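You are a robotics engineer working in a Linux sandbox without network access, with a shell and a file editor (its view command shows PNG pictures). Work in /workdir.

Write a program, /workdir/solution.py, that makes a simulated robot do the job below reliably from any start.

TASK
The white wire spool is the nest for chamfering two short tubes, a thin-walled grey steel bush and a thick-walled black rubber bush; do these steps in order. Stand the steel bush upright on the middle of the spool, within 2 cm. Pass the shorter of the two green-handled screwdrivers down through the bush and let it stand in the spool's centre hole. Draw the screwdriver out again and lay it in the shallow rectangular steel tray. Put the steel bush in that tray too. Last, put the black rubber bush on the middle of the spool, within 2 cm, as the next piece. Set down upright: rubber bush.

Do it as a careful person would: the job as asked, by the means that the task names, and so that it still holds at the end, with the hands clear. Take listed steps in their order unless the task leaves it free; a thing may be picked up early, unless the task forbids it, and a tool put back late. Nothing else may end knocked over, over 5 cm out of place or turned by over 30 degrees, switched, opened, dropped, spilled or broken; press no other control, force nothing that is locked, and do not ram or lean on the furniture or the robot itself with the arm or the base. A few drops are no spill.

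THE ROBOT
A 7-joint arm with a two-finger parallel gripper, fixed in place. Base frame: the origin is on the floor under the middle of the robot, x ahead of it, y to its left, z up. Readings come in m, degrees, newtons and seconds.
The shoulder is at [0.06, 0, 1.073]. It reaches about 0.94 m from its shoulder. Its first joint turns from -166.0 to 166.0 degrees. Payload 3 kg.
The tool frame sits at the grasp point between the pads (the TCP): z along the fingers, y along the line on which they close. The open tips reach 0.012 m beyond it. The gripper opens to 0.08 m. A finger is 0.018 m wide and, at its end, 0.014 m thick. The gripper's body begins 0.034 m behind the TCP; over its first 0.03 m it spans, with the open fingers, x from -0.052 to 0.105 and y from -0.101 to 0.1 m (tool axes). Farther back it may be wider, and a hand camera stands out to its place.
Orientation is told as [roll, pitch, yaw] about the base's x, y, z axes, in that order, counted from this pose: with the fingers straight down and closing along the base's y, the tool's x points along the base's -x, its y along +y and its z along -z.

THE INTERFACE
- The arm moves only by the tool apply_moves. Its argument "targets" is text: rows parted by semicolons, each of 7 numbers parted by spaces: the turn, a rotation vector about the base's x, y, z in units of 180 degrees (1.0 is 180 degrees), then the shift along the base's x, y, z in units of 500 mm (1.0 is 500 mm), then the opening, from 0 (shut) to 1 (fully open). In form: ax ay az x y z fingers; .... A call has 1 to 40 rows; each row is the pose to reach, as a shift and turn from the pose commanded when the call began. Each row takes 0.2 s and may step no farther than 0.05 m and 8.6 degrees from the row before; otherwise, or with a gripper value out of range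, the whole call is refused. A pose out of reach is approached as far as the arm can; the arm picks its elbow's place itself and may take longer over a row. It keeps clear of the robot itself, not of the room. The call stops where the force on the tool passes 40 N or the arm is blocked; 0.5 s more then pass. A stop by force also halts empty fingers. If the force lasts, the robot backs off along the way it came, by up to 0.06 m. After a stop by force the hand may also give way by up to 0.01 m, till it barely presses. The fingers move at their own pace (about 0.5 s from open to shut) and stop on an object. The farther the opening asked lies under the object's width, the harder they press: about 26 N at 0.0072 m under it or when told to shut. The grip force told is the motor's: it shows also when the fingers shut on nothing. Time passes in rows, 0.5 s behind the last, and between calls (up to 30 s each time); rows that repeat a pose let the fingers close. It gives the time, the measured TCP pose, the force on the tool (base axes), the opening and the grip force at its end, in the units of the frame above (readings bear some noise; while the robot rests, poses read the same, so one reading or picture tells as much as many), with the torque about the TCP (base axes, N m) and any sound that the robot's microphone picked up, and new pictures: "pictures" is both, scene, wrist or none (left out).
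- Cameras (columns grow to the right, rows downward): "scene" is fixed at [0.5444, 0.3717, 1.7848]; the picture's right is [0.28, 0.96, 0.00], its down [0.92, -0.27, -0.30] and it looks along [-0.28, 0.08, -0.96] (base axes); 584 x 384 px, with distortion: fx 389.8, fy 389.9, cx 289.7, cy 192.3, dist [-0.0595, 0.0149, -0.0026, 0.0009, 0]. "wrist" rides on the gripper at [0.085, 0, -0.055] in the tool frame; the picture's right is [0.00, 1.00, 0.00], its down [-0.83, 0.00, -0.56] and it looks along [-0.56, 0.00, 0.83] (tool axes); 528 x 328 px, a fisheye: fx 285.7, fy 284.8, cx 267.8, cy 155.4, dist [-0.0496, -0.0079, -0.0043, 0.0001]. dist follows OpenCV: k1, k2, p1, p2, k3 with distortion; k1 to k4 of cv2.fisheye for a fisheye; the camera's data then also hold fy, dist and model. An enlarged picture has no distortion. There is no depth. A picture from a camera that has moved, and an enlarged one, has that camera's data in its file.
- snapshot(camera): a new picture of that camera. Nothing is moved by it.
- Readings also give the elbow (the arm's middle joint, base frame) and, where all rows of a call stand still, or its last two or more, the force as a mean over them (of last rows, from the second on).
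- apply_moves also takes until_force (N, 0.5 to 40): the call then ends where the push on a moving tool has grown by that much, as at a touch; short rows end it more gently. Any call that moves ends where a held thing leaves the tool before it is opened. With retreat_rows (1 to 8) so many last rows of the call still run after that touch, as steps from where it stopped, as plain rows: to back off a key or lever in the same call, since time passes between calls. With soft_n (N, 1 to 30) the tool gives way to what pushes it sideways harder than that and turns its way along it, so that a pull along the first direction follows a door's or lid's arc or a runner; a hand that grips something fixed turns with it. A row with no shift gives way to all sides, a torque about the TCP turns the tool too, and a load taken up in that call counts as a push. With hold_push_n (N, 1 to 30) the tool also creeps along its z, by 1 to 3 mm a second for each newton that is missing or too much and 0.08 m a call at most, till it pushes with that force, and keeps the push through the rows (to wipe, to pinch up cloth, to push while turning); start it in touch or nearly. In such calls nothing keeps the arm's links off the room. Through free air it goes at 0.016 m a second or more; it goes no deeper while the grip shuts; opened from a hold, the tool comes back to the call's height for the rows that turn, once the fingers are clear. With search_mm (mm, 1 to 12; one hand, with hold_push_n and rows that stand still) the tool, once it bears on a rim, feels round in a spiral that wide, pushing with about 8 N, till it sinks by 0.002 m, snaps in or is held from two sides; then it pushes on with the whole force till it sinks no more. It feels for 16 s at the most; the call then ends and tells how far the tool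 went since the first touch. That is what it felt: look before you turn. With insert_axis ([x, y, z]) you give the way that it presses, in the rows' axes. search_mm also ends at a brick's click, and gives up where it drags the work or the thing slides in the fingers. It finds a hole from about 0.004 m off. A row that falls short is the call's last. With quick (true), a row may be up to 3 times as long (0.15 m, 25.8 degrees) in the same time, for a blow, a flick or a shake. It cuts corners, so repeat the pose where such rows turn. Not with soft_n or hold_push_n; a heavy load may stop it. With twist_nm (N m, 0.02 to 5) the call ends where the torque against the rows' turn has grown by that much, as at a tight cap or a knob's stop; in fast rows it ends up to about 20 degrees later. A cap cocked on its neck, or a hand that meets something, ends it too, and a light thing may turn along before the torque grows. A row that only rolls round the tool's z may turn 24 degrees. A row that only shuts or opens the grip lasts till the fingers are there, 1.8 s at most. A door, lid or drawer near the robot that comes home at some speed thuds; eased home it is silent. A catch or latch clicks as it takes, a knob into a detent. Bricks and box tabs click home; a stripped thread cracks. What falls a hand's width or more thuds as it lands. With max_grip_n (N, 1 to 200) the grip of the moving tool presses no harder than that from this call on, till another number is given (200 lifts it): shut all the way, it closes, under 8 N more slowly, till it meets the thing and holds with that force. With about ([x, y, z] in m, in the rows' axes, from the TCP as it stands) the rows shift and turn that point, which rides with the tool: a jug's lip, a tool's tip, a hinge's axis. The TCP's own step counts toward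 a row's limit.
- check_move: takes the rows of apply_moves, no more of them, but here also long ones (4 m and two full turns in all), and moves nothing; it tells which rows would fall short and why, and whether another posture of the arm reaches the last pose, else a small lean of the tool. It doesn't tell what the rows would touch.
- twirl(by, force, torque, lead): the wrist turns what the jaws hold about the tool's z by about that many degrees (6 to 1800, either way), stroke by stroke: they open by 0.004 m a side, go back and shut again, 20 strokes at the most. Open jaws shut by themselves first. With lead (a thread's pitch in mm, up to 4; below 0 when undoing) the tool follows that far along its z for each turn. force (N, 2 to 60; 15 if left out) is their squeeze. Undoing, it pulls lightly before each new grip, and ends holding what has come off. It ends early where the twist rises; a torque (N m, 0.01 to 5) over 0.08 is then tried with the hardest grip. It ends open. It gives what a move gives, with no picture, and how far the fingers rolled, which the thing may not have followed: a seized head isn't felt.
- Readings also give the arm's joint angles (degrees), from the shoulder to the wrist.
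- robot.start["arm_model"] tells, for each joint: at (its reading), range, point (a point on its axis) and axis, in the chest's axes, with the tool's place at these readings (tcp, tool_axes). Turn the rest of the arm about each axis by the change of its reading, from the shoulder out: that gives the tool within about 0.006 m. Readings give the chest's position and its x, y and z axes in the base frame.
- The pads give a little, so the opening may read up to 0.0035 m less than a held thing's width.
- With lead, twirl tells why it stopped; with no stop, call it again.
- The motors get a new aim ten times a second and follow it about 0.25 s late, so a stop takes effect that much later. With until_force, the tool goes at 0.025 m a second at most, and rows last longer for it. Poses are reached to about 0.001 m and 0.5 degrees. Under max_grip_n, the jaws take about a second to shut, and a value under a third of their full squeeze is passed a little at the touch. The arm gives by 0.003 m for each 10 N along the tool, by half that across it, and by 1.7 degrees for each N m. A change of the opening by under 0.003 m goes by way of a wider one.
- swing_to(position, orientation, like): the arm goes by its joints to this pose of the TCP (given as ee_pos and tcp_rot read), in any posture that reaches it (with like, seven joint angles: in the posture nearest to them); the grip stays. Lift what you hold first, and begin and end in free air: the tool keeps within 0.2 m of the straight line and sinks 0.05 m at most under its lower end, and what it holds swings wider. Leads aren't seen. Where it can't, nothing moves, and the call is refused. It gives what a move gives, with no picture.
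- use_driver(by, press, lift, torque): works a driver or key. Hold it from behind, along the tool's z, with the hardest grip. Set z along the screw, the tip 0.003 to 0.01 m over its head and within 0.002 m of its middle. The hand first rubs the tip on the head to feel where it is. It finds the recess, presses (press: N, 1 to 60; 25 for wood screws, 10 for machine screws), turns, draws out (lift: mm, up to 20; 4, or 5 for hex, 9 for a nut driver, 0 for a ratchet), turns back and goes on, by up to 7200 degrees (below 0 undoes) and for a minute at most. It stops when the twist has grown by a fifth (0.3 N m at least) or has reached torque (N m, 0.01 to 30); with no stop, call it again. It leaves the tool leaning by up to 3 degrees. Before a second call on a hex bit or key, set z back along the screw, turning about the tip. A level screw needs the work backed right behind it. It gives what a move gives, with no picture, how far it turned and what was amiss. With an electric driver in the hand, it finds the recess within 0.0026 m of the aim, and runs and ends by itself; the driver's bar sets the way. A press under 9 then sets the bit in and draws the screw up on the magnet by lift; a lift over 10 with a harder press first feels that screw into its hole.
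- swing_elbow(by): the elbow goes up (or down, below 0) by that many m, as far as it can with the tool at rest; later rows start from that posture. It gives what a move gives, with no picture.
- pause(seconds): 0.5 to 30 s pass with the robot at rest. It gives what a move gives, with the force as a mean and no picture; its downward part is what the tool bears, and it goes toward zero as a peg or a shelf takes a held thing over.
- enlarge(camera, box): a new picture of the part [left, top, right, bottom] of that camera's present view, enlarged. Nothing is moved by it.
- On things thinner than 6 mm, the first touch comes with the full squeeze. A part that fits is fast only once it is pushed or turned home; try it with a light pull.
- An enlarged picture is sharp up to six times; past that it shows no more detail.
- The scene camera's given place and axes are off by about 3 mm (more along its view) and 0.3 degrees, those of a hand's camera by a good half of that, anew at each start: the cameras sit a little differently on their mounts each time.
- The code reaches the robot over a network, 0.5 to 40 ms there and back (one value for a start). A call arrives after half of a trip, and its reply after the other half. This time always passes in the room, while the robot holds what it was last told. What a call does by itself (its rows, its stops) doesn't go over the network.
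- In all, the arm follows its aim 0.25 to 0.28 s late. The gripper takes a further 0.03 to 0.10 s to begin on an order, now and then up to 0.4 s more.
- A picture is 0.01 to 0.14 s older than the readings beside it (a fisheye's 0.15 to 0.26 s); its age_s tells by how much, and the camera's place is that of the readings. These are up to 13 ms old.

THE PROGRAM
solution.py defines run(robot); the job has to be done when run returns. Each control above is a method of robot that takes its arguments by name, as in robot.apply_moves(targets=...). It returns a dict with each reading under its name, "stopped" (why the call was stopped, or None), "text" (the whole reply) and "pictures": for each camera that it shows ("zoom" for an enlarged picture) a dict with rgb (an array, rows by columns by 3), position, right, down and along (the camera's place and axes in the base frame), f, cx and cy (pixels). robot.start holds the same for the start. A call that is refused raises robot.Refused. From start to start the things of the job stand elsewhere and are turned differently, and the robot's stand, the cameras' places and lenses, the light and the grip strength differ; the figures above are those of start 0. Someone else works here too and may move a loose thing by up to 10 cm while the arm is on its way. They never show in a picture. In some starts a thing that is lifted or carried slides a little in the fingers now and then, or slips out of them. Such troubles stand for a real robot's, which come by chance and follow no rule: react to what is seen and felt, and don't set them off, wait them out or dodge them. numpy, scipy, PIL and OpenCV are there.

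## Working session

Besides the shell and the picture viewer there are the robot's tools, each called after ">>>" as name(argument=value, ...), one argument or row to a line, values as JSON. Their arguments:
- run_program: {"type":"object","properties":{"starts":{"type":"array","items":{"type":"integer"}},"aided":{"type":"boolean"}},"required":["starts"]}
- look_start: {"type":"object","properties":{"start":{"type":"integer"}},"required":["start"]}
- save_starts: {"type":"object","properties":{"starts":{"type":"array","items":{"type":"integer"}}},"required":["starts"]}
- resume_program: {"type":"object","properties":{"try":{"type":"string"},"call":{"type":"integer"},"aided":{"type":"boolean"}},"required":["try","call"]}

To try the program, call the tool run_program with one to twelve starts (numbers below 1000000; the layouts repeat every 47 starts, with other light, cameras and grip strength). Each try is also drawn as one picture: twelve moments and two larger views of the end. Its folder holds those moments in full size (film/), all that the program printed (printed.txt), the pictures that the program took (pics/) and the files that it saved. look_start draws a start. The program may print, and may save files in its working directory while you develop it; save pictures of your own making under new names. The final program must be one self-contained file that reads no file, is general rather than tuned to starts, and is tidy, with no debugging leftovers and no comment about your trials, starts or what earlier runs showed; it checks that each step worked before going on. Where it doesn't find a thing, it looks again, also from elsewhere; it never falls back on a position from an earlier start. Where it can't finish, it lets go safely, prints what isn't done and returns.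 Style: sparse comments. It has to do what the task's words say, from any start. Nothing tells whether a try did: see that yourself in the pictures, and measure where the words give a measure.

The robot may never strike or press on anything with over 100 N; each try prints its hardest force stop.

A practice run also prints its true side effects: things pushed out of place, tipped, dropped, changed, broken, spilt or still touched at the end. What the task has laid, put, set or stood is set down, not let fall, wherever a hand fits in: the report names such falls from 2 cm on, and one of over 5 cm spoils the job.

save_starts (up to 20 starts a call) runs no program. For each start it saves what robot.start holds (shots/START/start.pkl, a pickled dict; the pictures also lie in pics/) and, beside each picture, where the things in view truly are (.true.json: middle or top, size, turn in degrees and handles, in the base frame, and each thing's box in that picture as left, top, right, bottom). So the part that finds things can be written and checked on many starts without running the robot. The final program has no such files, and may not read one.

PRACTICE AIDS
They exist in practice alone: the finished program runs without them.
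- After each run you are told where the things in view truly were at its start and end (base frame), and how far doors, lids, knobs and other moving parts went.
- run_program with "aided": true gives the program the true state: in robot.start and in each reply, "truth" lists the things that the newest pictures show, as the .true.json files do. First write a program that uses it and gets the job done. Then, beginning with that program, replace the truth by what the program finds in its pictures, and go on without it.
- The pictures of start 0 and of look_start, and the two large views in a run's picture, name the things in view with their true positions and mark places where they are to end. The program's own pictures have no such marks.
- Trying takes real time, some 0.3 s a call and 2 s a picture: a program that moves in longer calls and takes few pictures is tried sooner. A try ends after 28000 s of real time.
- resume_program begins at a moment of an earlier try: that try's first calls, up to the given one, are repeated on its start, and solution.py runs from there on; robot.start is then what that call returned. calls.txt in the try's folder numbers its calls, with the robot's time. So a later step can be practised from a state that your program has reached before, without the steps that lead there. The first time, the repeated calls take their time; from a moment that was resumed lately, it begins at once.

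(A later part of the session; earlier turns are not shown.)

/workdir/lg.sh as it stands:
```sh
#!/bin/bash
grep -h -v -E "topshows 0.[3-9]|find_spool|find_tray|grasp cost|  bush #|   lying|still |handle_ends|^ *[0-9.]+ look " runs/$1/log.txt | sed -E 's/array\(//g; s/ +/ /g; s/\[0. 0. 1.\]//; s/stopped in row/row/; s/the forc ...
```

```bash
cd /workdir && ./lg.sh 015_start24 | cut -c1-150 | sed -n 1,75p; awk '$2>=252 && $2<=258' runs/012_start6/calls.txt
```

```text
 0.0 find spool #-1 True [0.466 0.461 0.815] [ -1.3 -10.2] tilt 0 [0.76, 0.815]
 0.0 find tray #-1 True [0.55 0.699 0.785] [0.73 0.69 0. ] [ 2.4 -13.9] tilt 0 [0.76, 0.785]
 0.0 find driver #-1 False 
 0.0 survey ['spool', 'tray', 'steel', 'rubber', 'driver'] missing ['driver', 'steel'] [('spool', [ -1.3, -10.2])), ('tray', [ 2.4, -13.9])), ('rubber
 0.0 search ['driver', 'steel'] (22s)
 66.0 find driver #12 True [0.217 0.638 0.77 ] [ 0.7 -0.71 0. ] [ 0.2 -10.7 0. ] tilt 0 [0.76, 0.78]
 66.0 survey ['driver', 'steel'] missing [] [('driver', [ 0.2, -10.7, 0. ])), ('steel', [ 0.2, -10.4, 0. ]))]
 73.9 find spool #15 True [0.466 0.468 0.815] [-1.3 -3.2] tilt 0 [0.76, 0.815]
 78.9 find spool #16 True [0.463 0.472 0.815] [-4.3 0.6] tilt 0 [0.76, 0.815]
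 89.8 find spool #17 True [0.47 0.472 0.815] [2.7 0.9] tilt 0 [0.76, 0.815]
 89.8 mount [0.466 0.471] [ 2.492 -1.672 1.081] [[0.466, 0.468]), [0.463, 0.472]), [0.47 , 0.472])]
 89.8 pick steel on_spool (59s)
 94.4 topshows -0.80
 94.4 find steel #19 True [0.314 0.735 0.77 ] [-0. -0. -1.] [-0.8 0. 0. ] tilt 180 [0.76, 0.78]
 100.3 topshows -0.41
 100.3 find steel #20 True [0.315 0.734 0.77 ] [-0. -0. -1.] [ 0.4 -1.2 0. ] tilt 180 [0.76, 0.78]
 105.0 lower False 0.1 mm above end
 106.5 grip 0.0320 [3.015 0. 7.31 ] [ 0.419 -0. 0.908]
 108.3 put on_bench None (87s)
 115.0 inhand steel #21 w 0.0320 [3.015 0. 7.31 ] ang 65.2 toolerr ([ 1.414, -0.204, -0.283]), 'tilt', 110, [0.803, 0.851])
 121.4 STOP row 9: force [0.34, 0.7342, 0.7823] [-0.2, -0.4, 0.6] 0.032
 121.4 lower True 12.8 mm above end
 121.4 let_go (109s)
 128.0 topshows -0.59
 128.0 find steel #23 True [0.338 0.738 0.776] [ 1. -0.03 0. ] [-1.5 0.3 0.7] tilt 90 [0.753, 0.798]
 128.0 pick steel on_spool (121s)
 132.8 find steel #25 True [0.338 0.738 0.776] [ 1. -0.03 0. ] [-0.7 0.1 0.7] tilt 90 [0.753, 0.798]
 135.5 topshows 0.27
 135.5 find steel #26 True [0.338 0.738 0.776] [ 1. -0.05 0. ] [-0.7 0.1 0.7] tilt 90 [0.753, 0.798]
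 141.8 lower False 0.5 mm above end
 143.4 grip 0.0319 [-0.9 0. 0.297] [1. 0. 0.003]
 145.1 put on_spool spool (145s)
 149.4 inhand steel #27 w 0.0319 [-0.9 0. 0.297] ang 0.2 toolerr ([-0.653, -0.587, -0.01 ]), 'tilt', 22, [0.863, 0.899])
 149.4 find spool #27 False 
 151.8 find spool #28 True [0.466 0.472 0.815] [-0.6 1. ] tilt 0 [0.76, 0.815]
 154.3 inhand steel #29 w 0.0319 [-0.9 0. 0.297] ang 0.2 toolerr ([-1.167, -0.547, -0.488]), 'tilt', 22, [0.863, 0.898])
 154.3 find spool #29 False 
 160.8 STOP row 11: force [0.4661, 0.4721, 0.8304] [-0.6, 0.0, 0.9] 0.0319
 160.8 lower True 11.2 mm above end
 160.8 let_go (176s)
 167.8 find spool #30 True [0.466 0.472 0.815] [-0.7 1.4] tilt 0 [0.76, 0.815]
 167.8 find steel #31 True [0.466 0.478 0.825]  [-1. 1.5 0. ] tilt 0 [0.815, 0.835]
 167.8 pick driver in_hole (188s)
 172.8 find driver #32 True [0.217 0.649 0.77 ] [ 0.69 -0.73 0. ] [-0. 0.4 0. ] tilt 0 [0.76, 0.78]
 175.2 find driver #33 True [0.217 0.649 0.77 ] [ 0.69 -0.72 0. ] [-0.5 0.6 0. ] tilt 0 [0.76, 0.78]
 180.6 lower False -0.2 mm above end
 182.1 grip 0.0191 [-4.254 0. 6.091] [ 0.768 -0. 0.64 ]
 183.8 stand_driver (209s)
 190.8 collar 46.9
 190.8 inhand driver #34 w 0.0191 [-4.254 0. 6.091] ang 39.8 toolerr ([-0.383, 0.6 , -0.321]), 'tilt', 90, [0.86, 0.983])
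 202.5 STOP row 19: force [0.4738, 0.4779, 0.861] [-0.3, -1.4, -0.3] 0.0191
 202.5 lower True 12.4 mm above end
 202.5 collar 25.3
 202.5 let_go (241s)
 207.5 standing 0.84 [0.478 0.476 0.859] [-0.145 0.009 -0.989]
 207.5 find driver #36 True [0.478 0.476 0.859] [-0.15 0.01 -0.99] [ 3.4 0.1 -0.2] tilt 92 [0.759, 0.883]
 214.1 find tray #37 True [0.546 0.717 0.785] [0.73 0.68 0. ] [-2.3 3.8] tilt 0 [0.76, 0.785]
 214.1 pick driver in_tray (255s)
 220.4 find spool #38 True [0.465 0.472 0.815] [-1.9 1.4] tilt 0 [0.76, 0.815]
 220.4 standing 0.92 [0.469 0.477 0.86 ] [-0.054 0.017 -0.998]
 220.4 find driver #38 True [0.469 0.477 0.86 ] [-0.05 0.02 -1. ] [-2.1 1.3 0.4] tilt 92 [0.759, 0.883]
 225.1 standing 0.92 [0.47 0.477 0.86 ] [-0.061 0.016 -0.998]
 225.1 find driver #39 True [0.47 0.477 0.86 ] [-0.06 0.02 -1. ] [-1.7 1.3 0.4] tilt 92 [0.759, 0.883]
 229.5 lower False -0.1 mm above end
 231.0 grip 0.0191 [2.533 0. 6.971] [-0.939 0. 0.344]
 235.1 inhand driver #40 w 0.0190 [2.533 0. 6.971] ang 159.9 toolerr ([20.111, 0.216, -9.96 ]), 'tilt', 94, [0.837, 0.962])
 235.1 put in_tray tray (282s)
 242.0 inhand driver #41 w 0.0190 [2.533 0. 6.971] ang 159.9 toolerr ([18.971, -0.014, -9.683]), 'tilt', 136, [0.806, 0.836])
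 247.5 STOP row 10: force [0.5174, 0.6915, 0.7845] [0.0, -0.3, 0.0] 0.019
 247.5 lower True 15.1 mm above end
 247.5 let_go (300s)
 256.9 find driver #42 True [0.533 0.706 0.774] [0.74 0.67 0. ] [0.6 0. 0. ] tilt 135 [0.76, 0.788]
 256.9 pick steel in_tray (311s)
 261.2 find spool #43 True [0.466 0.472 0.815] [-1. 0.9] tilt 0 [0.76, 0.815]
 261.2 find steel #44 True [0.467 0.477 0.825]  [-0.9 0.8 0. ] tilt 0 [0.815, 0.835]
189 252.4 s apply_moves
190 253.3 s apply_moves
191 254.4 s apply_moves
192 255.6 s apply_moves
193 255.7 s check_move
194 257.2 s apply_moves
195 257.3 s snapshot
196 257.4 s enlarge
197 257.7 s enlarge
```

```bash
cd /workdir && cat build.sh && wc -l src/*.py && cat src/a_head.py src/b_arm.py
```

```text
#!/bin/bash
cd /workdir
cat src/a_head.py src/b_arm.py src/c_vision.py src/c2_driver.py src/c3_map.py src/d_job.py "$@" > solution.py && python -c "import ast;ast.parse(open('solution.py').read())" && wc -l solution.py
  148 src/a_head.py
  169 src/b_arm.py
  118 src/c2_driver.py
  240 src/c3_map.py
  391 src/c_vision.py
  667 src/d_job.py
   15 src/t_ends.py
   74 src/t_log.py
   59 src/t_truth.py
 1881 total
"""Nest a steel bush on the spool, pass a screwdriver through it, clear both into the tray, nest the rubber bush."""
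from collections import namedtuple
from contextlib import suppress

import cv2
import numpy as np
from scipy import ndimage, optimize
from scipy.spatial.transform import Rotation

BENCH = 0.76
SPOOL_TOP, SPOOL_RADIUS, HOLE_RADIUS = BENCH + 0.055, 0.056, 0.010
TRAY_FLOOR, TRAY_RIM, TRAY_HALF = BENCH + 0.004, BENCH + 0.025, np.array([0.110, 0.075])

Tube = namedtuple('Tube', 'outer inner height lying_height')
BUSHES = {'steel': Tube(0.016, 0.01385, 0.020, 0.0157), 'rubber': Tube(0.0147, 0.004, 0.026, 0.013)}
# The steel bush's wall is thicker at its foot than at its top.
STEEL_FOOT = Tube(0.0164, 0.0134, 0.020, 0.0157)

# Along the screwdriver, from the middle of its grip toward its tip.
BUTT, COLLAR, TIP, GRIP_RADIUS = -0.023, 0.045, 0.100, 0.010

NAMES = {'spool': 'spool', 'tray': 'tray', 'steel': 'steel bush', 'rubber': 'rubber bush', 'driver': 'short screwdriver'}
HELD_WIDTH = {'steel': (0.028, 0.035), 'rubber': (0.021, 0.032), 'driver': (0.014, 0.024)}
OPEN_WIDTH = {'steel': 0.050, 'rubber': 0.048, 'driver': 0.040}
FULL_WIDTH = 0.08

CAMERA_PLACE = np.array([0.085, 0.0, -0.055])
CAMERA_ALONG, CAMERA_DOWN = np.array([-0.562, 0.0, 0.827]), np.array([-0.827, 0.0, -0.562])
REACH, WIRE_REACH = 0.98, 0.32

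UP = np.array([0.0, 0.0, 1.0])
HAND_DOWN = np.diag([-1.0, 1.0, -1.0])
NO_POINTS = np.empty((0, 3))

Thing = namedtuple('Thing', 'centre axis')
Pose = namedtuple('Pose', 'p R')
Step = namedtuple('Step', 'name placings target words')


class Setback(Exception):
    """A step did not go as planned; the job looks again and goes on from what it sees."""


class Slip(Setback):
    def __init__(self, name):
        super().__init__(f'the {NAMES[name]} slipped out of the fingers')
        self.name = name


class Lost(Exception):
    """A thing of the job is nowhere to be seen."""


def unit(v):
    return v / (np.linalg.norm(v, axis=-1, keepdims=True) + 1e-12)


def heading(degrees):
    a = np.radians(degrees)
    return np.stack([np.cos(a), np.sin(a), np.zeros_like(a)], -1)


def bearing(v):
    return np.degrees(np.arctan2(v[..., 1], v[..., 0]))


def level_distance(a, b):
    return np.linalg.norm(a[..., :2] - b[..., :2], axis=-1)


def at_height(p, z):
    return np.array([p[0], p[1], z])


def upright(thing):
    return abs(thing.axis[2]) > 0.9


def top_up(thing):
    return thing.axis[2] > 0.9


def hand_axes(azimuth, tilt):
    """Tool axes with the camera toward `azimuth`, and the fingers leaning that way by `tilt`."""
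    ahead, t = heading(azimuth), np.radians(tilt)
    x, z = ahead * np.cos(t) + UP * np.sin(t), ahead * np.sin(t) - UP * np.cos(t)
    return np.column_stack([x, np.cross(z, x), z])


def to_tool(pose, thing):
    return Thing(pose.R.T @ (thing.centre - pose.p), pose.R.T @ thing.axis)


def to_room(pose, thing):
    return Thing(pose.p + pose.R @ thing.centre, pose.R @ thing.axis)


def shifted(pose, by):
    return Pose(pose.p + by, pose.R)


def raised(pose, by):
    return shifted(pose, by * UP)


def tray_distance(tray, points):
    """Signed level distance from the tray's rim, below zero inside."""
    offset = points - tray.centre
    q = np.abs(np.stack([offset @ tray.axis, offset @ np.cross(UP, tray.axis)], -1)) - TRAY_HALF
    return np.linalg.norm(np.maximum(q, 0), axis=-1) + np.minimum(q.max(-1), 0)


def floor_under(things, point):
    if 'spool' in things and level_distance(point, things['spool'].centre) < SPOOL_RADIUS:
        return SPOOL_TOP
    return TRAY_FLOOR if 'tray' in things and tray_distance(things['tray'], point) < 0 else BENCH


def box_points(xs, ys, zs, spacing):
    ranges = [np.linspace(a, b, max(2, int(abs(b - a) / spacing) + 2)) for a, b in (xs, ys, zs)]
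    return np.stack(np.meshgrid(*ranges), -1).reshape(-1, 3)


def finger_points(width):
    parts = []
    for side in (1, -1):
        y = side * (width / 2 + np.array([0, 0.014, 0.027]))
        parts += [box_points((-0.009, 0.009), y[:2], (-0.012, 0.012), 0.01),
                  box_points((-0.011, 0.011), y[1:], (-0.034, -0.022), 0.012)]
    return np.vstack(parts)


HAND_POINTS = np.vstack([
    box_points((-0.019, 0.019), (-0.103, 0.103), (-0.034, -0.036), 0.02),
    box_points((-0.031, 0.031), (-0.103, 0.103), (-0.08, -0.12), 0.04),
    box_points((-0.054, -0.03), (-0.017, 0.017), (-0.047, -0.088), 0.025),
    box_points((0.074, 0.098), (-0.014, 0.014), (-0.051, -0.088), 0.025),
    box_points((0.104, 0.109), (-0.014, 0.014), (-0.065, -0.08), 0.03),
    box_points((-0.045, 0.045), (-0.09, 0.06), (-0.125, -0.17), 0.05)])


def body_spheres(name, thing):
    """Centres and radii of spheres that together stand for a bush or the screwdriver."""
    if name == 'driver':
        along = np.linspace(BUTT + 0.006, TIP - 0.003, 15)
        return thing.centre + along[:, None] * thing.axis, np.where(along < COLLAR - 0.004, GRIP_RADIUS, 0.003)
    tube = BUSHES[name]
    return thing.centre[None], np.array([np.hypot(tube.outer, tube.height / 2)])


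class Kinematics:
    def __init__(self, start):
        model, chest = start['arm_model'], np.array(start['chest position'])
        self.zero = np.radians(model['at'])
        self.low, self.high = np.radians(model['range']).T
        self.points, self.axes = np.array(model['point']) + chest, unit(np.array(model['axis']))
        self.tcp, self.tool = np.array(model['tcp']) + chest, np.array(model['tool_axes']).T
        self.shoulder = self.points[1]
        self.skews = np.array([np.cross(np.eye(3), axis) for axis in self.axes])

    def forward(self, q):
        """Tool places, tool axes, joint points and joint axes for a batch of postures."""
        n = len(q)
        R, shift = np.tile(np.eye(3), (n, 1, 1)), np.zeros((n, 3))
        points, axes = np.empty((n, 7, 3)), np.empty((n, 7, 3))
        for j, skew in enumerate(self.skews):
            points[:, j], axes[:, j] = R @ self.points[j] + shift, R @ self.axes[j]
            angle = (q[:, j] - self.zero[j])[:, None, None]
            R = R @ (np.eye(3) + np.sin(angle) * skew + (1 - np.cos(angle)) * (skew @ skew))
            shift = points[:, j] - R @ self.points[j]
        return R @ self.tcp + shift, R @ self.tool, points, axes

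    def solve(self, poses, steps=50):
        """Elbow-up postures for the poses, and how awkward each is (infinite when out of reach)."""
        p, R = np.array([pose.p for pose in poses]), np.array([pose.R for pose in poses])
        middle, half = (self.high + self.low) / 2, (self.high - self.low) / 2
        q = np.tile(np.radians([0.0, 20, 0, 110, 0, 50, 0]), (len(p), 1))
        q[:, 0] = np.radians(bearing(p - 0.2 * R[:, :, 2] - self.shoulder))
        roll = q[:, 0] + np.radians(90 - bearing(R[:, :, 1]))
        q[:, 6] = (roll - middle[6] + np.pi) % (2 * np.pi) - np.pi + middle[6]
        for step in range(steps):
            at, turn, points, axes = self.forward(q)
            error = np.c_[p - at, 0.3 * Rotation.from_matrix(R @ turn.transpose(0, 2, 1)).as_rotvec()]
            miss = np.linalg.norm(error, axis=1)
            error *= np.minimum(1, 0.1 / (miss + 1e-9))[:, None]
            Jt = np.concatenate([np.cross(axes, at[:, None] - points), 0.3 * axes], 2)
            J = Jt.transpose(0, 2, 1)
            inward = -0.15 * ((q - middle) / half) ** 5 * (step < steps - 10)
            rest = np.linalg.solve(J @ Jt + 6e-4 * np.eye(6), error[..., None] - J @ inward[..., None])
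            q = np.clip(q + inward + (Jt @ rest)[..., 0], self.low, self.high)
        room = np.degrees(np.minimum(q - self.low, self.high - q))
        room[:, 3] = np.minimum(room[:, 3], np.degrees(q[:, 3]) - 26)
        cost = np.sum(np.maximum(0, 1 - room / 30) ** 2, 1) * 3 + 0.3 * np.abs(q[:, 2]) + 0.2 * np.abs(q[:, 4])
        return q, np.where((miss < 0.001) & (room.min(1) > 2), cost, np.inf)


def between(a, b, step=0.04, turn=7.0):
    """Evenly spaced poses on the straight way from a to b, without a."""
    spin = Rotation.from_matrix(b.R @ a.R.T).as_rotvec()
    n = int(max(np.linalg.norm(b.p - a.p) / step, np.degrees(np.linalg.norm(spin)) / turn)) + 1
    return [Pose(a.p + (b.p - a.p) * k / n, Rotation.from_rotvec(spin * k / n).as_matrix() @ a.R)
            for k in range(1, n + 1)]


class Arm:
    def __init__(self, robot):
        self.robot, self.kinematics = robot, Kinematics(robot.start)
        self.held, self.in_hand = None, None
        self.opening = FULL_WIDTH
        self.read(robot.start)
        self.aim = self.pose

    def read(self, reply):
        R = Rotation.from_euler('xyz', reply['tcp_rot'], degrees=True).as_matrix() @ HAND_DOWN
        self.pose = Pose(np.array(reply['ee_pos'], float), R)
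        self.joints, self.width = np.radians(reply['joint angles']), reply['gripper_width']

    def rows(self, poses):
        rows, last = [], np.zeros(3)
        for p, R in poses:
            turn = Rotation.from_matrix(R @ self.aim.R.T).as_rotvec()
            last = min(turn, turn - 2 * np.pi * unit(turn), key=lambda option: np.linalg.norm(option - last))
            rows.append([*last / np.pi, *(p - self.aim.p) / 0.5, self.opening / FULL_WIDTH])
        return ';'.join(' '.join(f'{value:.5f}' for value in row) for row in rows)

    def can_follow(self, poses):
        stride = len(poses) // 36 + 1
        try:
            reply = self.robot.check_move(targets=self.rows(poses[:-1:stride] + poses[-1:]))
        except self.robot.Refused:
            return False
        return 'fall short' not in reply['text']

    def follow(self, poses, **options):
        """Go through the poses; False where something stopped the arm."""
        for first in range(0, len(poses), 24):
            part = poses[first:first + 24]
            reply = self.robot.apply_moves(targets=self.rows(part), **options)
            self.read(reply)
            self.aim = self.pose if reply['stopped'] else part[-1]
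            self.check_hold()
            if reply['stopped']:
                return False
        return True

    def check_hold(self):
        if self.held and self.width < 0.6 * HELD_WIDTH[self.held][0]:
            name, self.held = self.held, None
            raise Slip(name)

    def go(self, poses):
        if not self.follow(poses + poses[-1:]):
            raise Setback('the arm was stopped on its way')

    def move(self, pose, step=0.03):
        self.go(between(self.aim, pose, step))

    def settle(self, pose):
        """Move to the pose and take out what the arm falls short of it."""
        self.move(pose, 0.015)
        for _ in range(3):
            if np.linalg.norm(self.pose.p - pose.p) < 0.0008:
                break
            self.aim = Pose(self.pose.p, self.aim.R)
            self.move(pose, 0.002)

    def lower(self, z, slow_from, force=3.0):
        """Go straight down to the height z, more slowly near the end; True where a touch ended it."""
        near, end = (Pose(at_height(self.aim.p, min(height, self.aim.p[2])), self.aim.R) for height in (slow_from, z))
        return not (self.follow(between(self.aim, near, 0.005), until_force=force)
                    and self.follow(between(near, end, 0.002), until_force=force))

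    def rise(self, by, step=0.012):
        self.move(raised(self.aim, by), step)

    def drag(self, by):
        """Slide the hand along while it presses lightly on what is under it."""
        self.follow(between(self.aim, shifted(self.aim, by), 0.004), hold_push_n=4)
        self.aim = Pose(self.pose.p, self.aim.R)

    def swing(self, pose, joints):
        angles = Rotation.from_matrix(pose.R @ HAND_DOWN).as_euler('xyz', degrees=True)
        try:
            reply = self.robot.swing_to(position=pose.p.tolist(), orientation=angles.tolist(),
                                        like=np.degrees(joints).tolist())
        except self.robot.Refused:
            return False
        self.read(reply)
        self.aim = self.pose
        self.check_hold()
        return not reply['stopped']

    def open(self, width):
        self.held = None
        for self.opening in np.linspace(self.width, width, 3)[1:].clip(0, FULL_WIDTH):
            self.follow([self.aim] * 2)

    def grip(self, name, thing):
        self.opening = 0.0
        self.follow([self.aim] * 4)
        low, high = HELD_WIDTH[name]
        if not low < self.width < high:
            self.open(OPEN_WIDTH[name])
            raise Setback(f'the fingers did not get the {NAMES[name]}')
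        centre, axis = to_tool(self.pose, thing)
        self.held, self.in_hand = name, Thing(centre * [1, 0, 1], unit(axis * [1, 0, 1]))

    def wait(self, seconds):
        self.read(self.robot.pause(seconds=seconds))
        self.check_hold()

    def spheres(self, joints=None):
        """Centres and radii of spheres that cover the arm's links."""
        _, _, points, axes = self.kinematics.forward((self.joints if joints is None else joints)[None])
        chain = [self.kinematics.shoulder - 0.3 * UP, *points[0, [1, 3, 5, 6]], points[0, 6] + 0.05 * axes[0, 6]]
        centres = np.vstack([np.linspace(a, b, 8) for a, b in zip(chain, chain[1:])])
        return centres, np.repeat([0.11, 0.12, 0.125, 0.08, 0.06], 8)
```

```bash
cd /workdir && cat src/c_vision.py
```

```text
def sample(image, uv):
    """Bilinear values of the image at the pixels uv; zero outside it."""
    flat = uv.reshape(-1, 2).astype(np.float32)
    padded = np.pad(flat, ((0, -len(flat) % 1024), (0, 0))).reshape(-1, 1024, 2)
    values = cv2.remap(image, padded, None, cv2.INTER_LINEAR)
    return values.reshape(-1, *image.shape[2:])[:len(flat)].reshape(uv.shape[:-1] + image.shape[2:])


def disc(radius):
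    size = 2 * int(round(radius)) + 1
    return cv2.getStructuringElement(cv2.MORPH_ELLIPSE, (size, size))


def edge_field(image, sigma):
    """Edge direction as a doubled angle, of length near one on the crest of a clear edge."""
    smooth = cv2.GaussianBlur(image, (0, 0), sigma)
    gx, gy = (cv2.Sobel(smooth, cv2.CV_32F, *order) / 8 for order in ((1, 0), (0, 1)))
    xx, yy, xy = (gx * gx).mean(2), (gy * gy).mean(2), (gx * gy).mean(2)
    size = 2 * int(sigma + 0.8) + 1
    norm = cv2.dilate(xx + yy, np.ones((size, size), np.uint8)) + (0.045 / (sigma + 0.7)) ** 2
    return np.dstack([(xx - yy) / norm, 2 * xy / norm]).astype(np.float32)


class View:
    """One picture, with its camera's model and the part of it that the robot does not cover."""

    def __init__(self, camera, picture):
        self.camera = camera
        self.rgb = picture['rgb'].astype(np.float32)
        self.eye = np.array(picture['position'], float)
        self.axes = Rotation.from_matrix(np.column_stack([picture['right'], picture['down'], picture['along']])).as_matrix()
        self.focal = np.array([picture['f'], picture.get('fy', picture['f'])])
        self.middle = np.array([picture['cx'], picture['cy']])
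        self.dist, self.fisheye = picture.get('dist'), picture.get('model') == 'fisheye'
        self.log = np.log(self.rgb + 12)
        self.shade = cv2.GaussianBlur(self.log.mean(2), (0, 0), 0.7)
        self.clear = np.zeros(self.shade.shape, np.float32)
        self.clear[1:-1, 1:-1] = 1
        if self.fisheye:
            rows, columns = np.indices(self.shade.shape)
            self.clear[np.hypot(columns - self.middle[0], rows - self.middle[1]) > 0.96 * self.focal[0]] = 0
        self.fields = {}

    def bend(self, xy):
        if self.dist is None:
            return xy
        d, r2 = self.dist, np.sum(xy * xy, -1, keepdims=True)
        if self.fisheye:
            angle = np.arctan(np.sqrt(r2))
            a2 = angle * angle
            return xy * angle * (1 + a2 * (d[0] + a2 * (d[1] + a2 * (d[2] + a2 * d[3])))) / np.sqrt(r2 + 1e-18)
        r2 = np.minimum(r2, 2.0)
        skew = np.array([d[3], d[2]])
        return xy * (1 + r2 * (d[0] + r2 * (d[1] + r2 * d[4])) + 2 * (xy @ skew)[..., None]) + r2 * skew

    def project(self, points):
        local = (points - self.eye) @ self.axes
        return self.bend(local[..., :2] / np.maximum(local[..., 2:], 1e-4)) * self.focal + self.middle

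    def rays(self, uv):
        goal = (uv - self.middle) / self.focal
        xy = goal.copy()
        for _ in range(25):
            xy += goal - self.bend(xy)
        return unit(np.concatenate([xy, np.ones_like(xy[..., :1])], -1)) @ self.axes.T

    def on_level(self, uv, z):
        rays = self.rays(uv)
        return self.eye + rays * (z - self.eye[2]) / np.minimum(rays[..., 2:], -1e-3)

    def pixel_size(self, point):
        return np.linalg.norm(point - self.eye) / self.focal[0]

    def frames(self, uv, margin):
        return np.all((uv > margin) & (uv < np.array(self.shade.shape[::-1]) - 1 - margin), -1)

    def sees(self, points):
        return sample(self.clear, self.project(points)) > 0.99

    def cover(self, points):
        """Mark the convex body spanned by the points as blocking the view."""
        ahead = points[(points - self.eye) @ self.axes[:, 2] > 0.01]
        if len(ahead) > 2:
            corners = self.project(ahead).clip(-3000, 3000).round().astype(np.int32)
            cv2.fillConvexPoly(self.clear, cv2.convexHull(corners), 0)

    def cover_spheres(self, centres, radii):
        for centre, radius in zip(centres, radii):
            self.cover(centre + radius * BALL)

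    def edges(self, sigma):
        sigma = max(0.7, round(sigma * 2) / 2)
        if sigma not in self.fields:
            self.fields[sigma] = edge_field(self.log, sigma)
        return self.fields[sigma]

    def match(self, points, steps, sigma):
        """For short segments (points, steps): how well an edge runs along each, its length, and whether it shows."""
        uv = self.project(points)
        along = (self.project(points + 0.1 * steps) - uv) * 10
        length = np.linalg.norm(along, axis=-1) + 1e-9
        x, y = along[..., 0] / length, along[..., 1] / length
        field = sample(self.edges(sigma), uv)
        return field[..., 0] * (y * y - x * x) - field[..., 1] * 2 * x * y, length, sample(self.clear, uv)

    def fit(self, points, steps, sigma):
        """How well edges run along a whole outline, and the share of it in view."""
        match, length, clear = self.match(points, steps, sigma)
        share = length * clear / length.sum(-1, keepdims=True)
        return (match * share).sum(-1) / np.maximum(share.sum(-1), 0.6), share.sum(-1)

    def tone(self, points, quantile=0.5):
        """Log brightness at the visible ones of the points."""
        values = sample(self.shade, self.project(points))[self.sees(points)]
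        return np.quantile(values, quantile) if len(values) else np.nan


BALL = unit(box_points((-1, 1), (-1, 1), (-1, 1), 0.9))


class TopView:
    """A square of one level, as a view shows it, resampled on a grid."""

    def __init__(self, view, centre, half, cell):
        ticks = np.arange(-half, half, cell)
        self.cell = cell
        self.points = centre + np.stack([*np.meshgrid(ticks, ticks), np.zeros((len(ticks),) * 2)], -1)
        uv = view.project(self.points)
        coarse = 0.4 * cell / view.pixel_size(centre)
        self.log = sample(cv2.GaussianBlur(view.log, (0, 0), coarse) if coarse > 0.6 else view.log, uv)
        self.clear = ndimage.binary_erosion(sample(view.clear, uv) > 0.99, iterations=2)
        self.field = edge_field(self.log, 1.0) * self.clear[..., None]

    def response(self, offsets, steps):
        """At each cell, how well edges run along an outline that is laid there."""
        cells = np.round(offsets[:, :2] / self.cell).astype(int)
        reach = np.abs(cells).max()
        kernel = np.zeros((2 * reach + 1, 2 * reach + 1, 2), np.float32)
        x, y = unit(steps)[:, :2].T
        np.add.at(kernel, (cells[:, 1] + reach, cells[:, 0] + reach), np.c_[y * y - x * x, -2 * x * y] / len(x))
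        return sum(cv2.filter2D(self.field[..., k], -1, kernel[..., k], borderType=cv2.BORDER_CONSTANT) for k in (0, 1))

    def blur(self, image, size):
        weight = self.clear.astype(np.float32)
        total, share = (cv2.GaussianBlur(a, (0, 0), size / self.cell) for a in (image * weight, weight))
        return total / (share + 1e-3)

    def peaks(self, score, count, apart):
        top = (score == ndimage.maximum_filter(score, int(apart / self.cell) | 1)) & (score > 0)
        rows, columns = np.nonzero(top)
        order = np.argsort(-score[top])[:count]
        return rows[order], columns[order]


def circle(radius, count=48):
    """Points on a level circle about the origin, and the steps between them."""
    angles = np.arange(count) * 360 / count
    return radius * heading(angles), radius * 2 * np.pi / count * heading(angles + 90)


def climb(score, start, steps, rounds):
    """Pattern search: `score` rates a batch of parameter rows."""
    moves = np.stack(np.meshgrid(*[[0, -1, 1]] * len(start)), -1).reshape(-1, len(start)) * np.array(steps)
    best = np.array(start, float)
    for k in range(rounds):
        for _ in range(6):
            i = np.argmax(score(best + moves / 2 ** k))
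            best += moves[i] / 2 ** k
            if i == 0:
                break
    return best


def spool_fit(view, centres, sigma):
    (rim, rim_steps), (hole, hole_steps) = circle(SPOOL_RADIUS, 64), circle(HOLE_RADIUS, 16)
    outer, seen = view.fit(centres[:, None] + rim, rim_steps, sigma)
    return outer + 0.15 * view.fit(centres[:, None] + hole, hole_steps, sigma)[0], seen


def spool_score(view, centre):
    """Edges at the rim, an even bright face, and something dark at its middle."""
    edges, seen = spool_fit(view, centre[None], 1.0)
    face = centre + np.vstack([circle(radius)[0] for radius in (0.04, 0.047)])
    middle = centre + np.vstack([circle(radius, 16)[0] for radius in (0.003, 0.007, 0.012)])
    uneven = view.tone(face, 0.8) - view.tone(face, 0.3)
    dark = np.nan_to_num(view.tone(face) - view.tone(middle, 0.15), nan=0.4)
    return np.nan_to_num(edges[0] + min(dark, 0.6) - 0.6 - max(0, uneven - 0.25)) if seen[0] > 0.4 else 0.0


def find_spool(view, centre, half):
    top = TopView(view, at_height(centre, SPOOL_TOP), half + SPOOL_RADIUS + 0.02, 0.003)
    found = []
    for point in top.points[top.peaks(top.response(*circle(SPOOL_RADIUS, 120)), 6, 0.03)]:
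        for step, rounds in ((0.002, 2), (0.0007, 3)):
            sigma = step / view.pixel_size(point)
            xy = climb(lambda x: spool_fit(view, np.c_[x, [SPOOL_TOP] * len(x)], sigma)[0], point[:2], [step] * 2, rounds)
            point = at_height(xy, SPOOL_TOP)
        found.append((spool_score(view, point), Thing(point, UP)))
    return sorted(found, key=lambda item: -item[0])


def spool_height(view, centre):
    """The height of the spool's face, as its size in the picture tells it."""
    ways = np.array([[1, 0, 0], [0, 1, 0], (centre - view.eye) / (centre - view.eye)[2]])
    x = np.zeros(3)
    for step in (0.0014, 0.0005):
        x = climb(lambda batch: spool_fit(view, centre + batch @ ways, step / view.pixel_size(centre))[0], x, [step, step, 3 * step], 3)
    return centre[2] + x[2]


def tray_outline(angles, inset=0.0):
    long, short = TRAY_HALF - inset
    along, across = np.linspace(0.018 - long, long - 0.018, 40), np.linspace(0.018 - short, short - 0.018, 26)
    points = np.vstack([np.c_[along, np.full(40, side * short)] for side in (1, -1)]
                       + [np.c_[np.full(26, side * long), across] for side in (1, -1)])
    steps = np.repeat([[-0.005, 0], [0.005, 0], [0, 0.005], [0, -0.005]], [40, 40, 26, 26], 0)
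    frame = np.stack([heading(angles), heading(angles + 90)], -2)
    return points @ frame, steps @ frame


def tray_fit(view, x, gap, least_seen=0.6):
    """How much darker it is just inside the silhouette than just outside, for rows of (x, y, bearing)."""
    (rim, steps), (base, _) = tray_outline(x[:, 2], 0.001), tray_outline(x[:, 2], 0.006)
    rim, base = (part + np.c_[x[:, :2], [z] * len(x)][:, None] for part, z in ((rim, TRAY_RIM), (base, BENCH + 0.002)))
    outward = unit(np.cross(steps, UP))
    sight = view.eye - base
    facing = np.sum(sight * outward, -1) > 0.22 * sight[..., 2]
    edge = np.where(facing[..., None], base, rim)
    outside, inside = (view.project(edge + side * gap * outward) for side in (1, -1))
    seen = np.minimum(sample(view.clear, outside), sample(view.clear, inside))
    contrast = np.tanh((sample(view.shade, outside) - sample(view.shade, inside)) / 0.5)
    return (contrast * seen).mean(1) / np.maximum(seen.mean(1), least_seen)


def find_tray(view, centre, half):
    top = TopView(view, at_height(centre, TRAY_RIM - 0.005), half + 0.15, 0.005)
    angles = np.arange(0.0, 180, 4)
    responses = np.array([top.response(*outline) for outline in zip(*tray_outline(angles, 0.002))])
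    rows, columns = top.peaks(responses.max(0), 6, 0.02)
    found = []
    for point, angle in zip(top.points[rows, columns], angles[responses.argmax(0)[rows, columns]]):
        x = [*point[:2], angle]
        for gap in (0.009, 0.005, max(0.0025, 1.2 * view.pixel_size(point))):
            x = climb(lambda batch: tray_fit(view, batch, gap), x, [gap / 2, gap / 2, 250 * gap], 2)
        edges = view.fit(tray_outline(x[2], 0.001)[0] + at_height(x, TRAY_RIM), tray_outline(x[2])[1], 1.0)[0]
        found.append((tray_fit(view, x[None], gap)[0] + 0.3 * edges, Thing(at_height(x, TRAY_RIM), heading(x[2]))))
    return sorted(found, key=lambda item: -item[0])


def find_bench_edge(view, shoulder):
    """The bench's near edge, as a point on it and the way inward: the longest step from dark to bright."""
    def steps(angles, distances):
        inward, along = heading(angles)[:, None, None], heading(angles + 90)[:, None, None]
        points = at_height(shoulder, BENCH) + distances[:, None, None] * inward + np.arange(-0.7, 0.7, 0.01)[:, None] * along
        uv = view.project(points)
        shade, seen = sample(view.shade, uv), sample(view.clear, uv)
        return (np.tanh((shade[:, 3:] - shade[:, :-3]) / 0.15) * seen[:, 3:] * seen[:, :-3]).sum(2)

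    angles, distances = np.arange(-180.0, 180, 1.5), np.arange(0.12, 0.65, 0.005)
    for _ in range(2):
        score = steps(angles, distances)
        i, j = np.unravel_index(np.argmax(score), score.shape)
        angles, i = angles[i] + np.linspace(-1.5, 1.5, 13), 6
    return Thing(at_height(shoulder, BENCH) + (distances[j] + 0.0075) * heading(angles[i]), heading(angles[i]))


def bush_outline(tube, centres, axes, eye):
    """For a batch of poses: segments of the silhouette, segments of the edges within it, and how open the bore shows."""
    sight = eye - centres
    ahead = np.sum(sight * axes, -1, keepdims=True)
    radial = sight - ahead * axes
    aside = np.linalg.norm(radial, axis=-1, keepdims=True) + 1e-9
    a, u = (axes * np.where(ahead < 0, -1, 1))[:, None], unit(radial)[:, None]
    w = np.cross(a, u)
    near, far = (centres[:, None] + a * side * tube.height / 2 for side in (1, -1))
    limb = np.arccos(np.minimum(1, tube.outer / aside))
    k = np.minimum(0.9, tube.height / (np.abs(ahead) + tube.height / 2))
    hidden = np.arccos(np.clip((tube.inner ** 2 * (2 - k) - aside ** 2 * k) / (2 * tube.inner * (1 - k) * aside), -1, 1))

    def arc(centre, radius, start, end, count):
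        span = (end - start) / count + 0 * limb
        angle = (start + span * (np.arange(count) + 0.5))[..., None]
        return (centre + radius * (np.cos(angle) * u + np.sin(angle) * w),
                radius * span[..., None] * (np.cos(angle) * w - np.sin(angle) * u))

    def side_line(angle):
        points = near + tube.outer * (np.cos(angle) * u + np.sin(angle) * w)
        points = points - a * tube.height * np.linspace(0.1, 0.9, 5)[:, None]
        return points, np.broadcast_to(a * tube.height / 5, points.shape)

    silhouette = [arc(near, tube.outer, limb, 2 * np.pi - limb, 20), arc(far, tube.outer, -limb, limb, 14),
                  side_line(limb[..., None]), side_line(-limb[..., None])]
    within = [arc(near, tube.inner, 0, 2 * np.pi, 24), arc(near, tube.outer, -limb, limb, 12),
              arc(far, tube.inner, hidden, 2 * np.pi - hidden, 10)]
    openness = np.clip(3 * (np.abs(ahead) - tube.height / 2) / np.hypot(ahead, aside) - 0.3, 0, 1)[:, 0]
    return *([np.concatenate(part, 1) for part in zip(*parts)] for parts in (silhouette, within)), openness


def bush_fit(view, tube, centres, axes, sigma):
    silhouette, within, openness = bush_outline(tube, centres, axes, view.eye)
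    share = openness * (0.45 if tube.inner > tube.outer / 2 else 0.2)
    return (1 - share) * view.fit(*silhouette, sigma)[0] + share * view.fit(*within, sigma)[0] + 0.1 * (openness - 1)


def resting_bush(tube, x, floor):
    """Centres and axes for rows of (x, y) standing, or of (x, y, bearing) lying."""
    if x.shape[1] == 2:
        return np.c_[x, [floor + tube.height / 2] * len(x)], np.tile(UP, (len(x), 1))
    return np.c_[x[:, :2], [floor + tube.lying_height] * len(x)], heading(x[:, 2])


def fit_bush(view, tube, point, floor, lying):
    def score(x, blur):
        return bush_fit(view, tube, *resting_bush(tube, x, floor), blur / view.pixel_size(point))

    best = np.array([*point[:2], 80.0][:2 + lying])
    for reach, count, turns, blur in ((0.015, 11, np.arange(-80, 90, 20), 0.0018),
                                      (0.0036, 7 if lying else 13, np.arange(-12, 13, 6), 0.0006)):
        ticks = np.linspace(-reach, reach, count)
        grid = best + np.stack(np.meshgrid(*[ticks, ticks, turns][:len(best)]), -1).reshape(-1, len(best))
        best = grid[np.argmax(score(grid, blur))]
    best = climb(lambda x: score(x, 0.0004), best, [0.0004, 0.0004, 2][:len(best)], 2)
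    centres, axes = resting_bush(tube, best[None], floor)
    return Thing(centres[0], axes[0])


def bush_score(view, tube, thing):
    """Edges where the model has them, an outline that is closed all round, and something dark in it."""
    sigma = 0.0005 / view.pixel_size(thing.centre)
    points, steps = (part[0] for part in bush_outline(tube, thing.centre[None], thing.axis[None], view.eye)[0])
    match, length, clear = view.match(points, steps, sigma)
    outward = unit(view.project(points) - view.project(thing.centre))
    weights = length * np.maximum(0, heading(np.arange(0, 360, 45))[:, :2] @ outward.T) ** 4
    sectors = np.sort((weights * clear) @ match / weights.sum(1))
    around, inside = (thing.centre + np.vstack([k * (points - thing.centre) for k in scales])
                      for scales in ((1.5, 1.9), (0.2, 0.45, 0.65, 0.85)))
    dark = np.nan_to_num(view.tone(around, 0.6) - view.tone(inside, 0.1))
    return (0.7 * bush_fit(view, tube, thing.centre[None], thing.axis[None], sigma)[0] + 0.3 * sectors[:3].mean()
            - 0.3 * max(0, 0.7 - dark) - 0.03 * (not upright(thing)))


def best_bush(view, point, floor):
    """The bush, standing or lying, that best explains what shows at the point: score, name and pose."""
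    fits = []
    for name, tube, handicap in (('steel', BUSHES['steel'], 0), ('steel', STEEL_FOOT, 0), ('rubber', BUSHES['rubber'], 0.2)):
        for lying in (False, True):
            thing = fit_bush(view, tube, point, floor, lying)
            fits.append((bush_score(view, tube, thing) - handicap, name, thing))
    return max(fits, key=lambda fit: fit[0])


def top_shows(view, centre, toward):
    """Whether the steel bush's end that faces `toward` is its top (near 1) or its foot (near -1), by the wall's width."""
    tube, step = BUSHES['steel'], 0.00005
    face = Rotation.align_vectors([toward], [UP])[0].apply(circle(1.0, 180)[0])
    points = centre + toward * tube.height / 2 + np.arange(0.0115, 0.0185, step)[:, None, None] * face
    slopes = ndimage.gaussian_filter(sample(view.log, view.project(points)), (2, 1.5, 0), order=(1, 0, 0), mode='nearest')
    slopes = np.linalg.norm(slopes, axis=2) * view.sees(points)
    crests = slopes * (slopes == ndimage.maximum_filter1d(slopes, 13, axis=0))
    edges = ndimage.gaussian_filter1d(np.tanh(crests / 0.02) ** 2, 2.5, axis=0)
    walls = [round((end.outer - end.inner) / step) for end in (tube, STEEL_FOOT)]
    thin, thick = (np.sum(edges[wall:] * edges[:-wall]) for wall in walls)
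    return (thin - thick) / (thin + thick + 2)


def bush_spots(view, centre, half, floor, count, allowed):
    """Places on one level where something small stands out."""
    top = TopView(view, at_height(centre, floor + 0.015), half + 0.04, 0.002)
    shade = top.log.mean(2)
    dark = np.clip(top.blur(shade, 0.025) - top.blur(shade, 0.007), -0.2, 0.4)
    strength = np.linalg.norm(top.field, axis=2)
    alone = top.blur(strength, 0.012) - top.blur(strength, 0.035)
    score = (top.response(*circle(0.015)) + dark + 1.5 * alone) * top.clear * allowed(top.points)
    cells = top.peaks(score * (level_distance(top.points, centre) < half), count, 0.025)
    return [(value, point, floor) for value, point in zip(score[cells], top.points[cells])]


def find_strands(view, centre):
    """Points on thin dark lines around the centre, such as the spool's loose wire, carried on where they may be hidden."""
    top = TopView(view, centre, 0.05, 0.0007)
    ridges = (cv2.morphologyEx(top.log[..., 2], cv2.MORPH_BLACKHAT, disc(0.0025 / top.cell)) > 0.3) & top.clear
    labels, _ = ndimage.label(ridges)
    lines = [k + 1 for k, box in enumerate(ndimage.find_objects(labels)) if np.hypot(*labels[box].shape) * top.cell > 0.008]
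    cells = tuple(np.argwhere(np.isin(labels, lines))[::5].T)
    across = cv2.GaussianBlur(top.field, (0, 0), 0.002 / top.cell)[cells]
    along = heading(bearing(across) / 2 + 90)
    beyond = np.linspace(-0.03, 0.03, 13)[:, None]
    points = top.points[cells] + beyond[..., None] * along
    return points[(np.abs(beyond) < 0.011) | ~view.sees(points)] if len(along) else NO_POINTS
```

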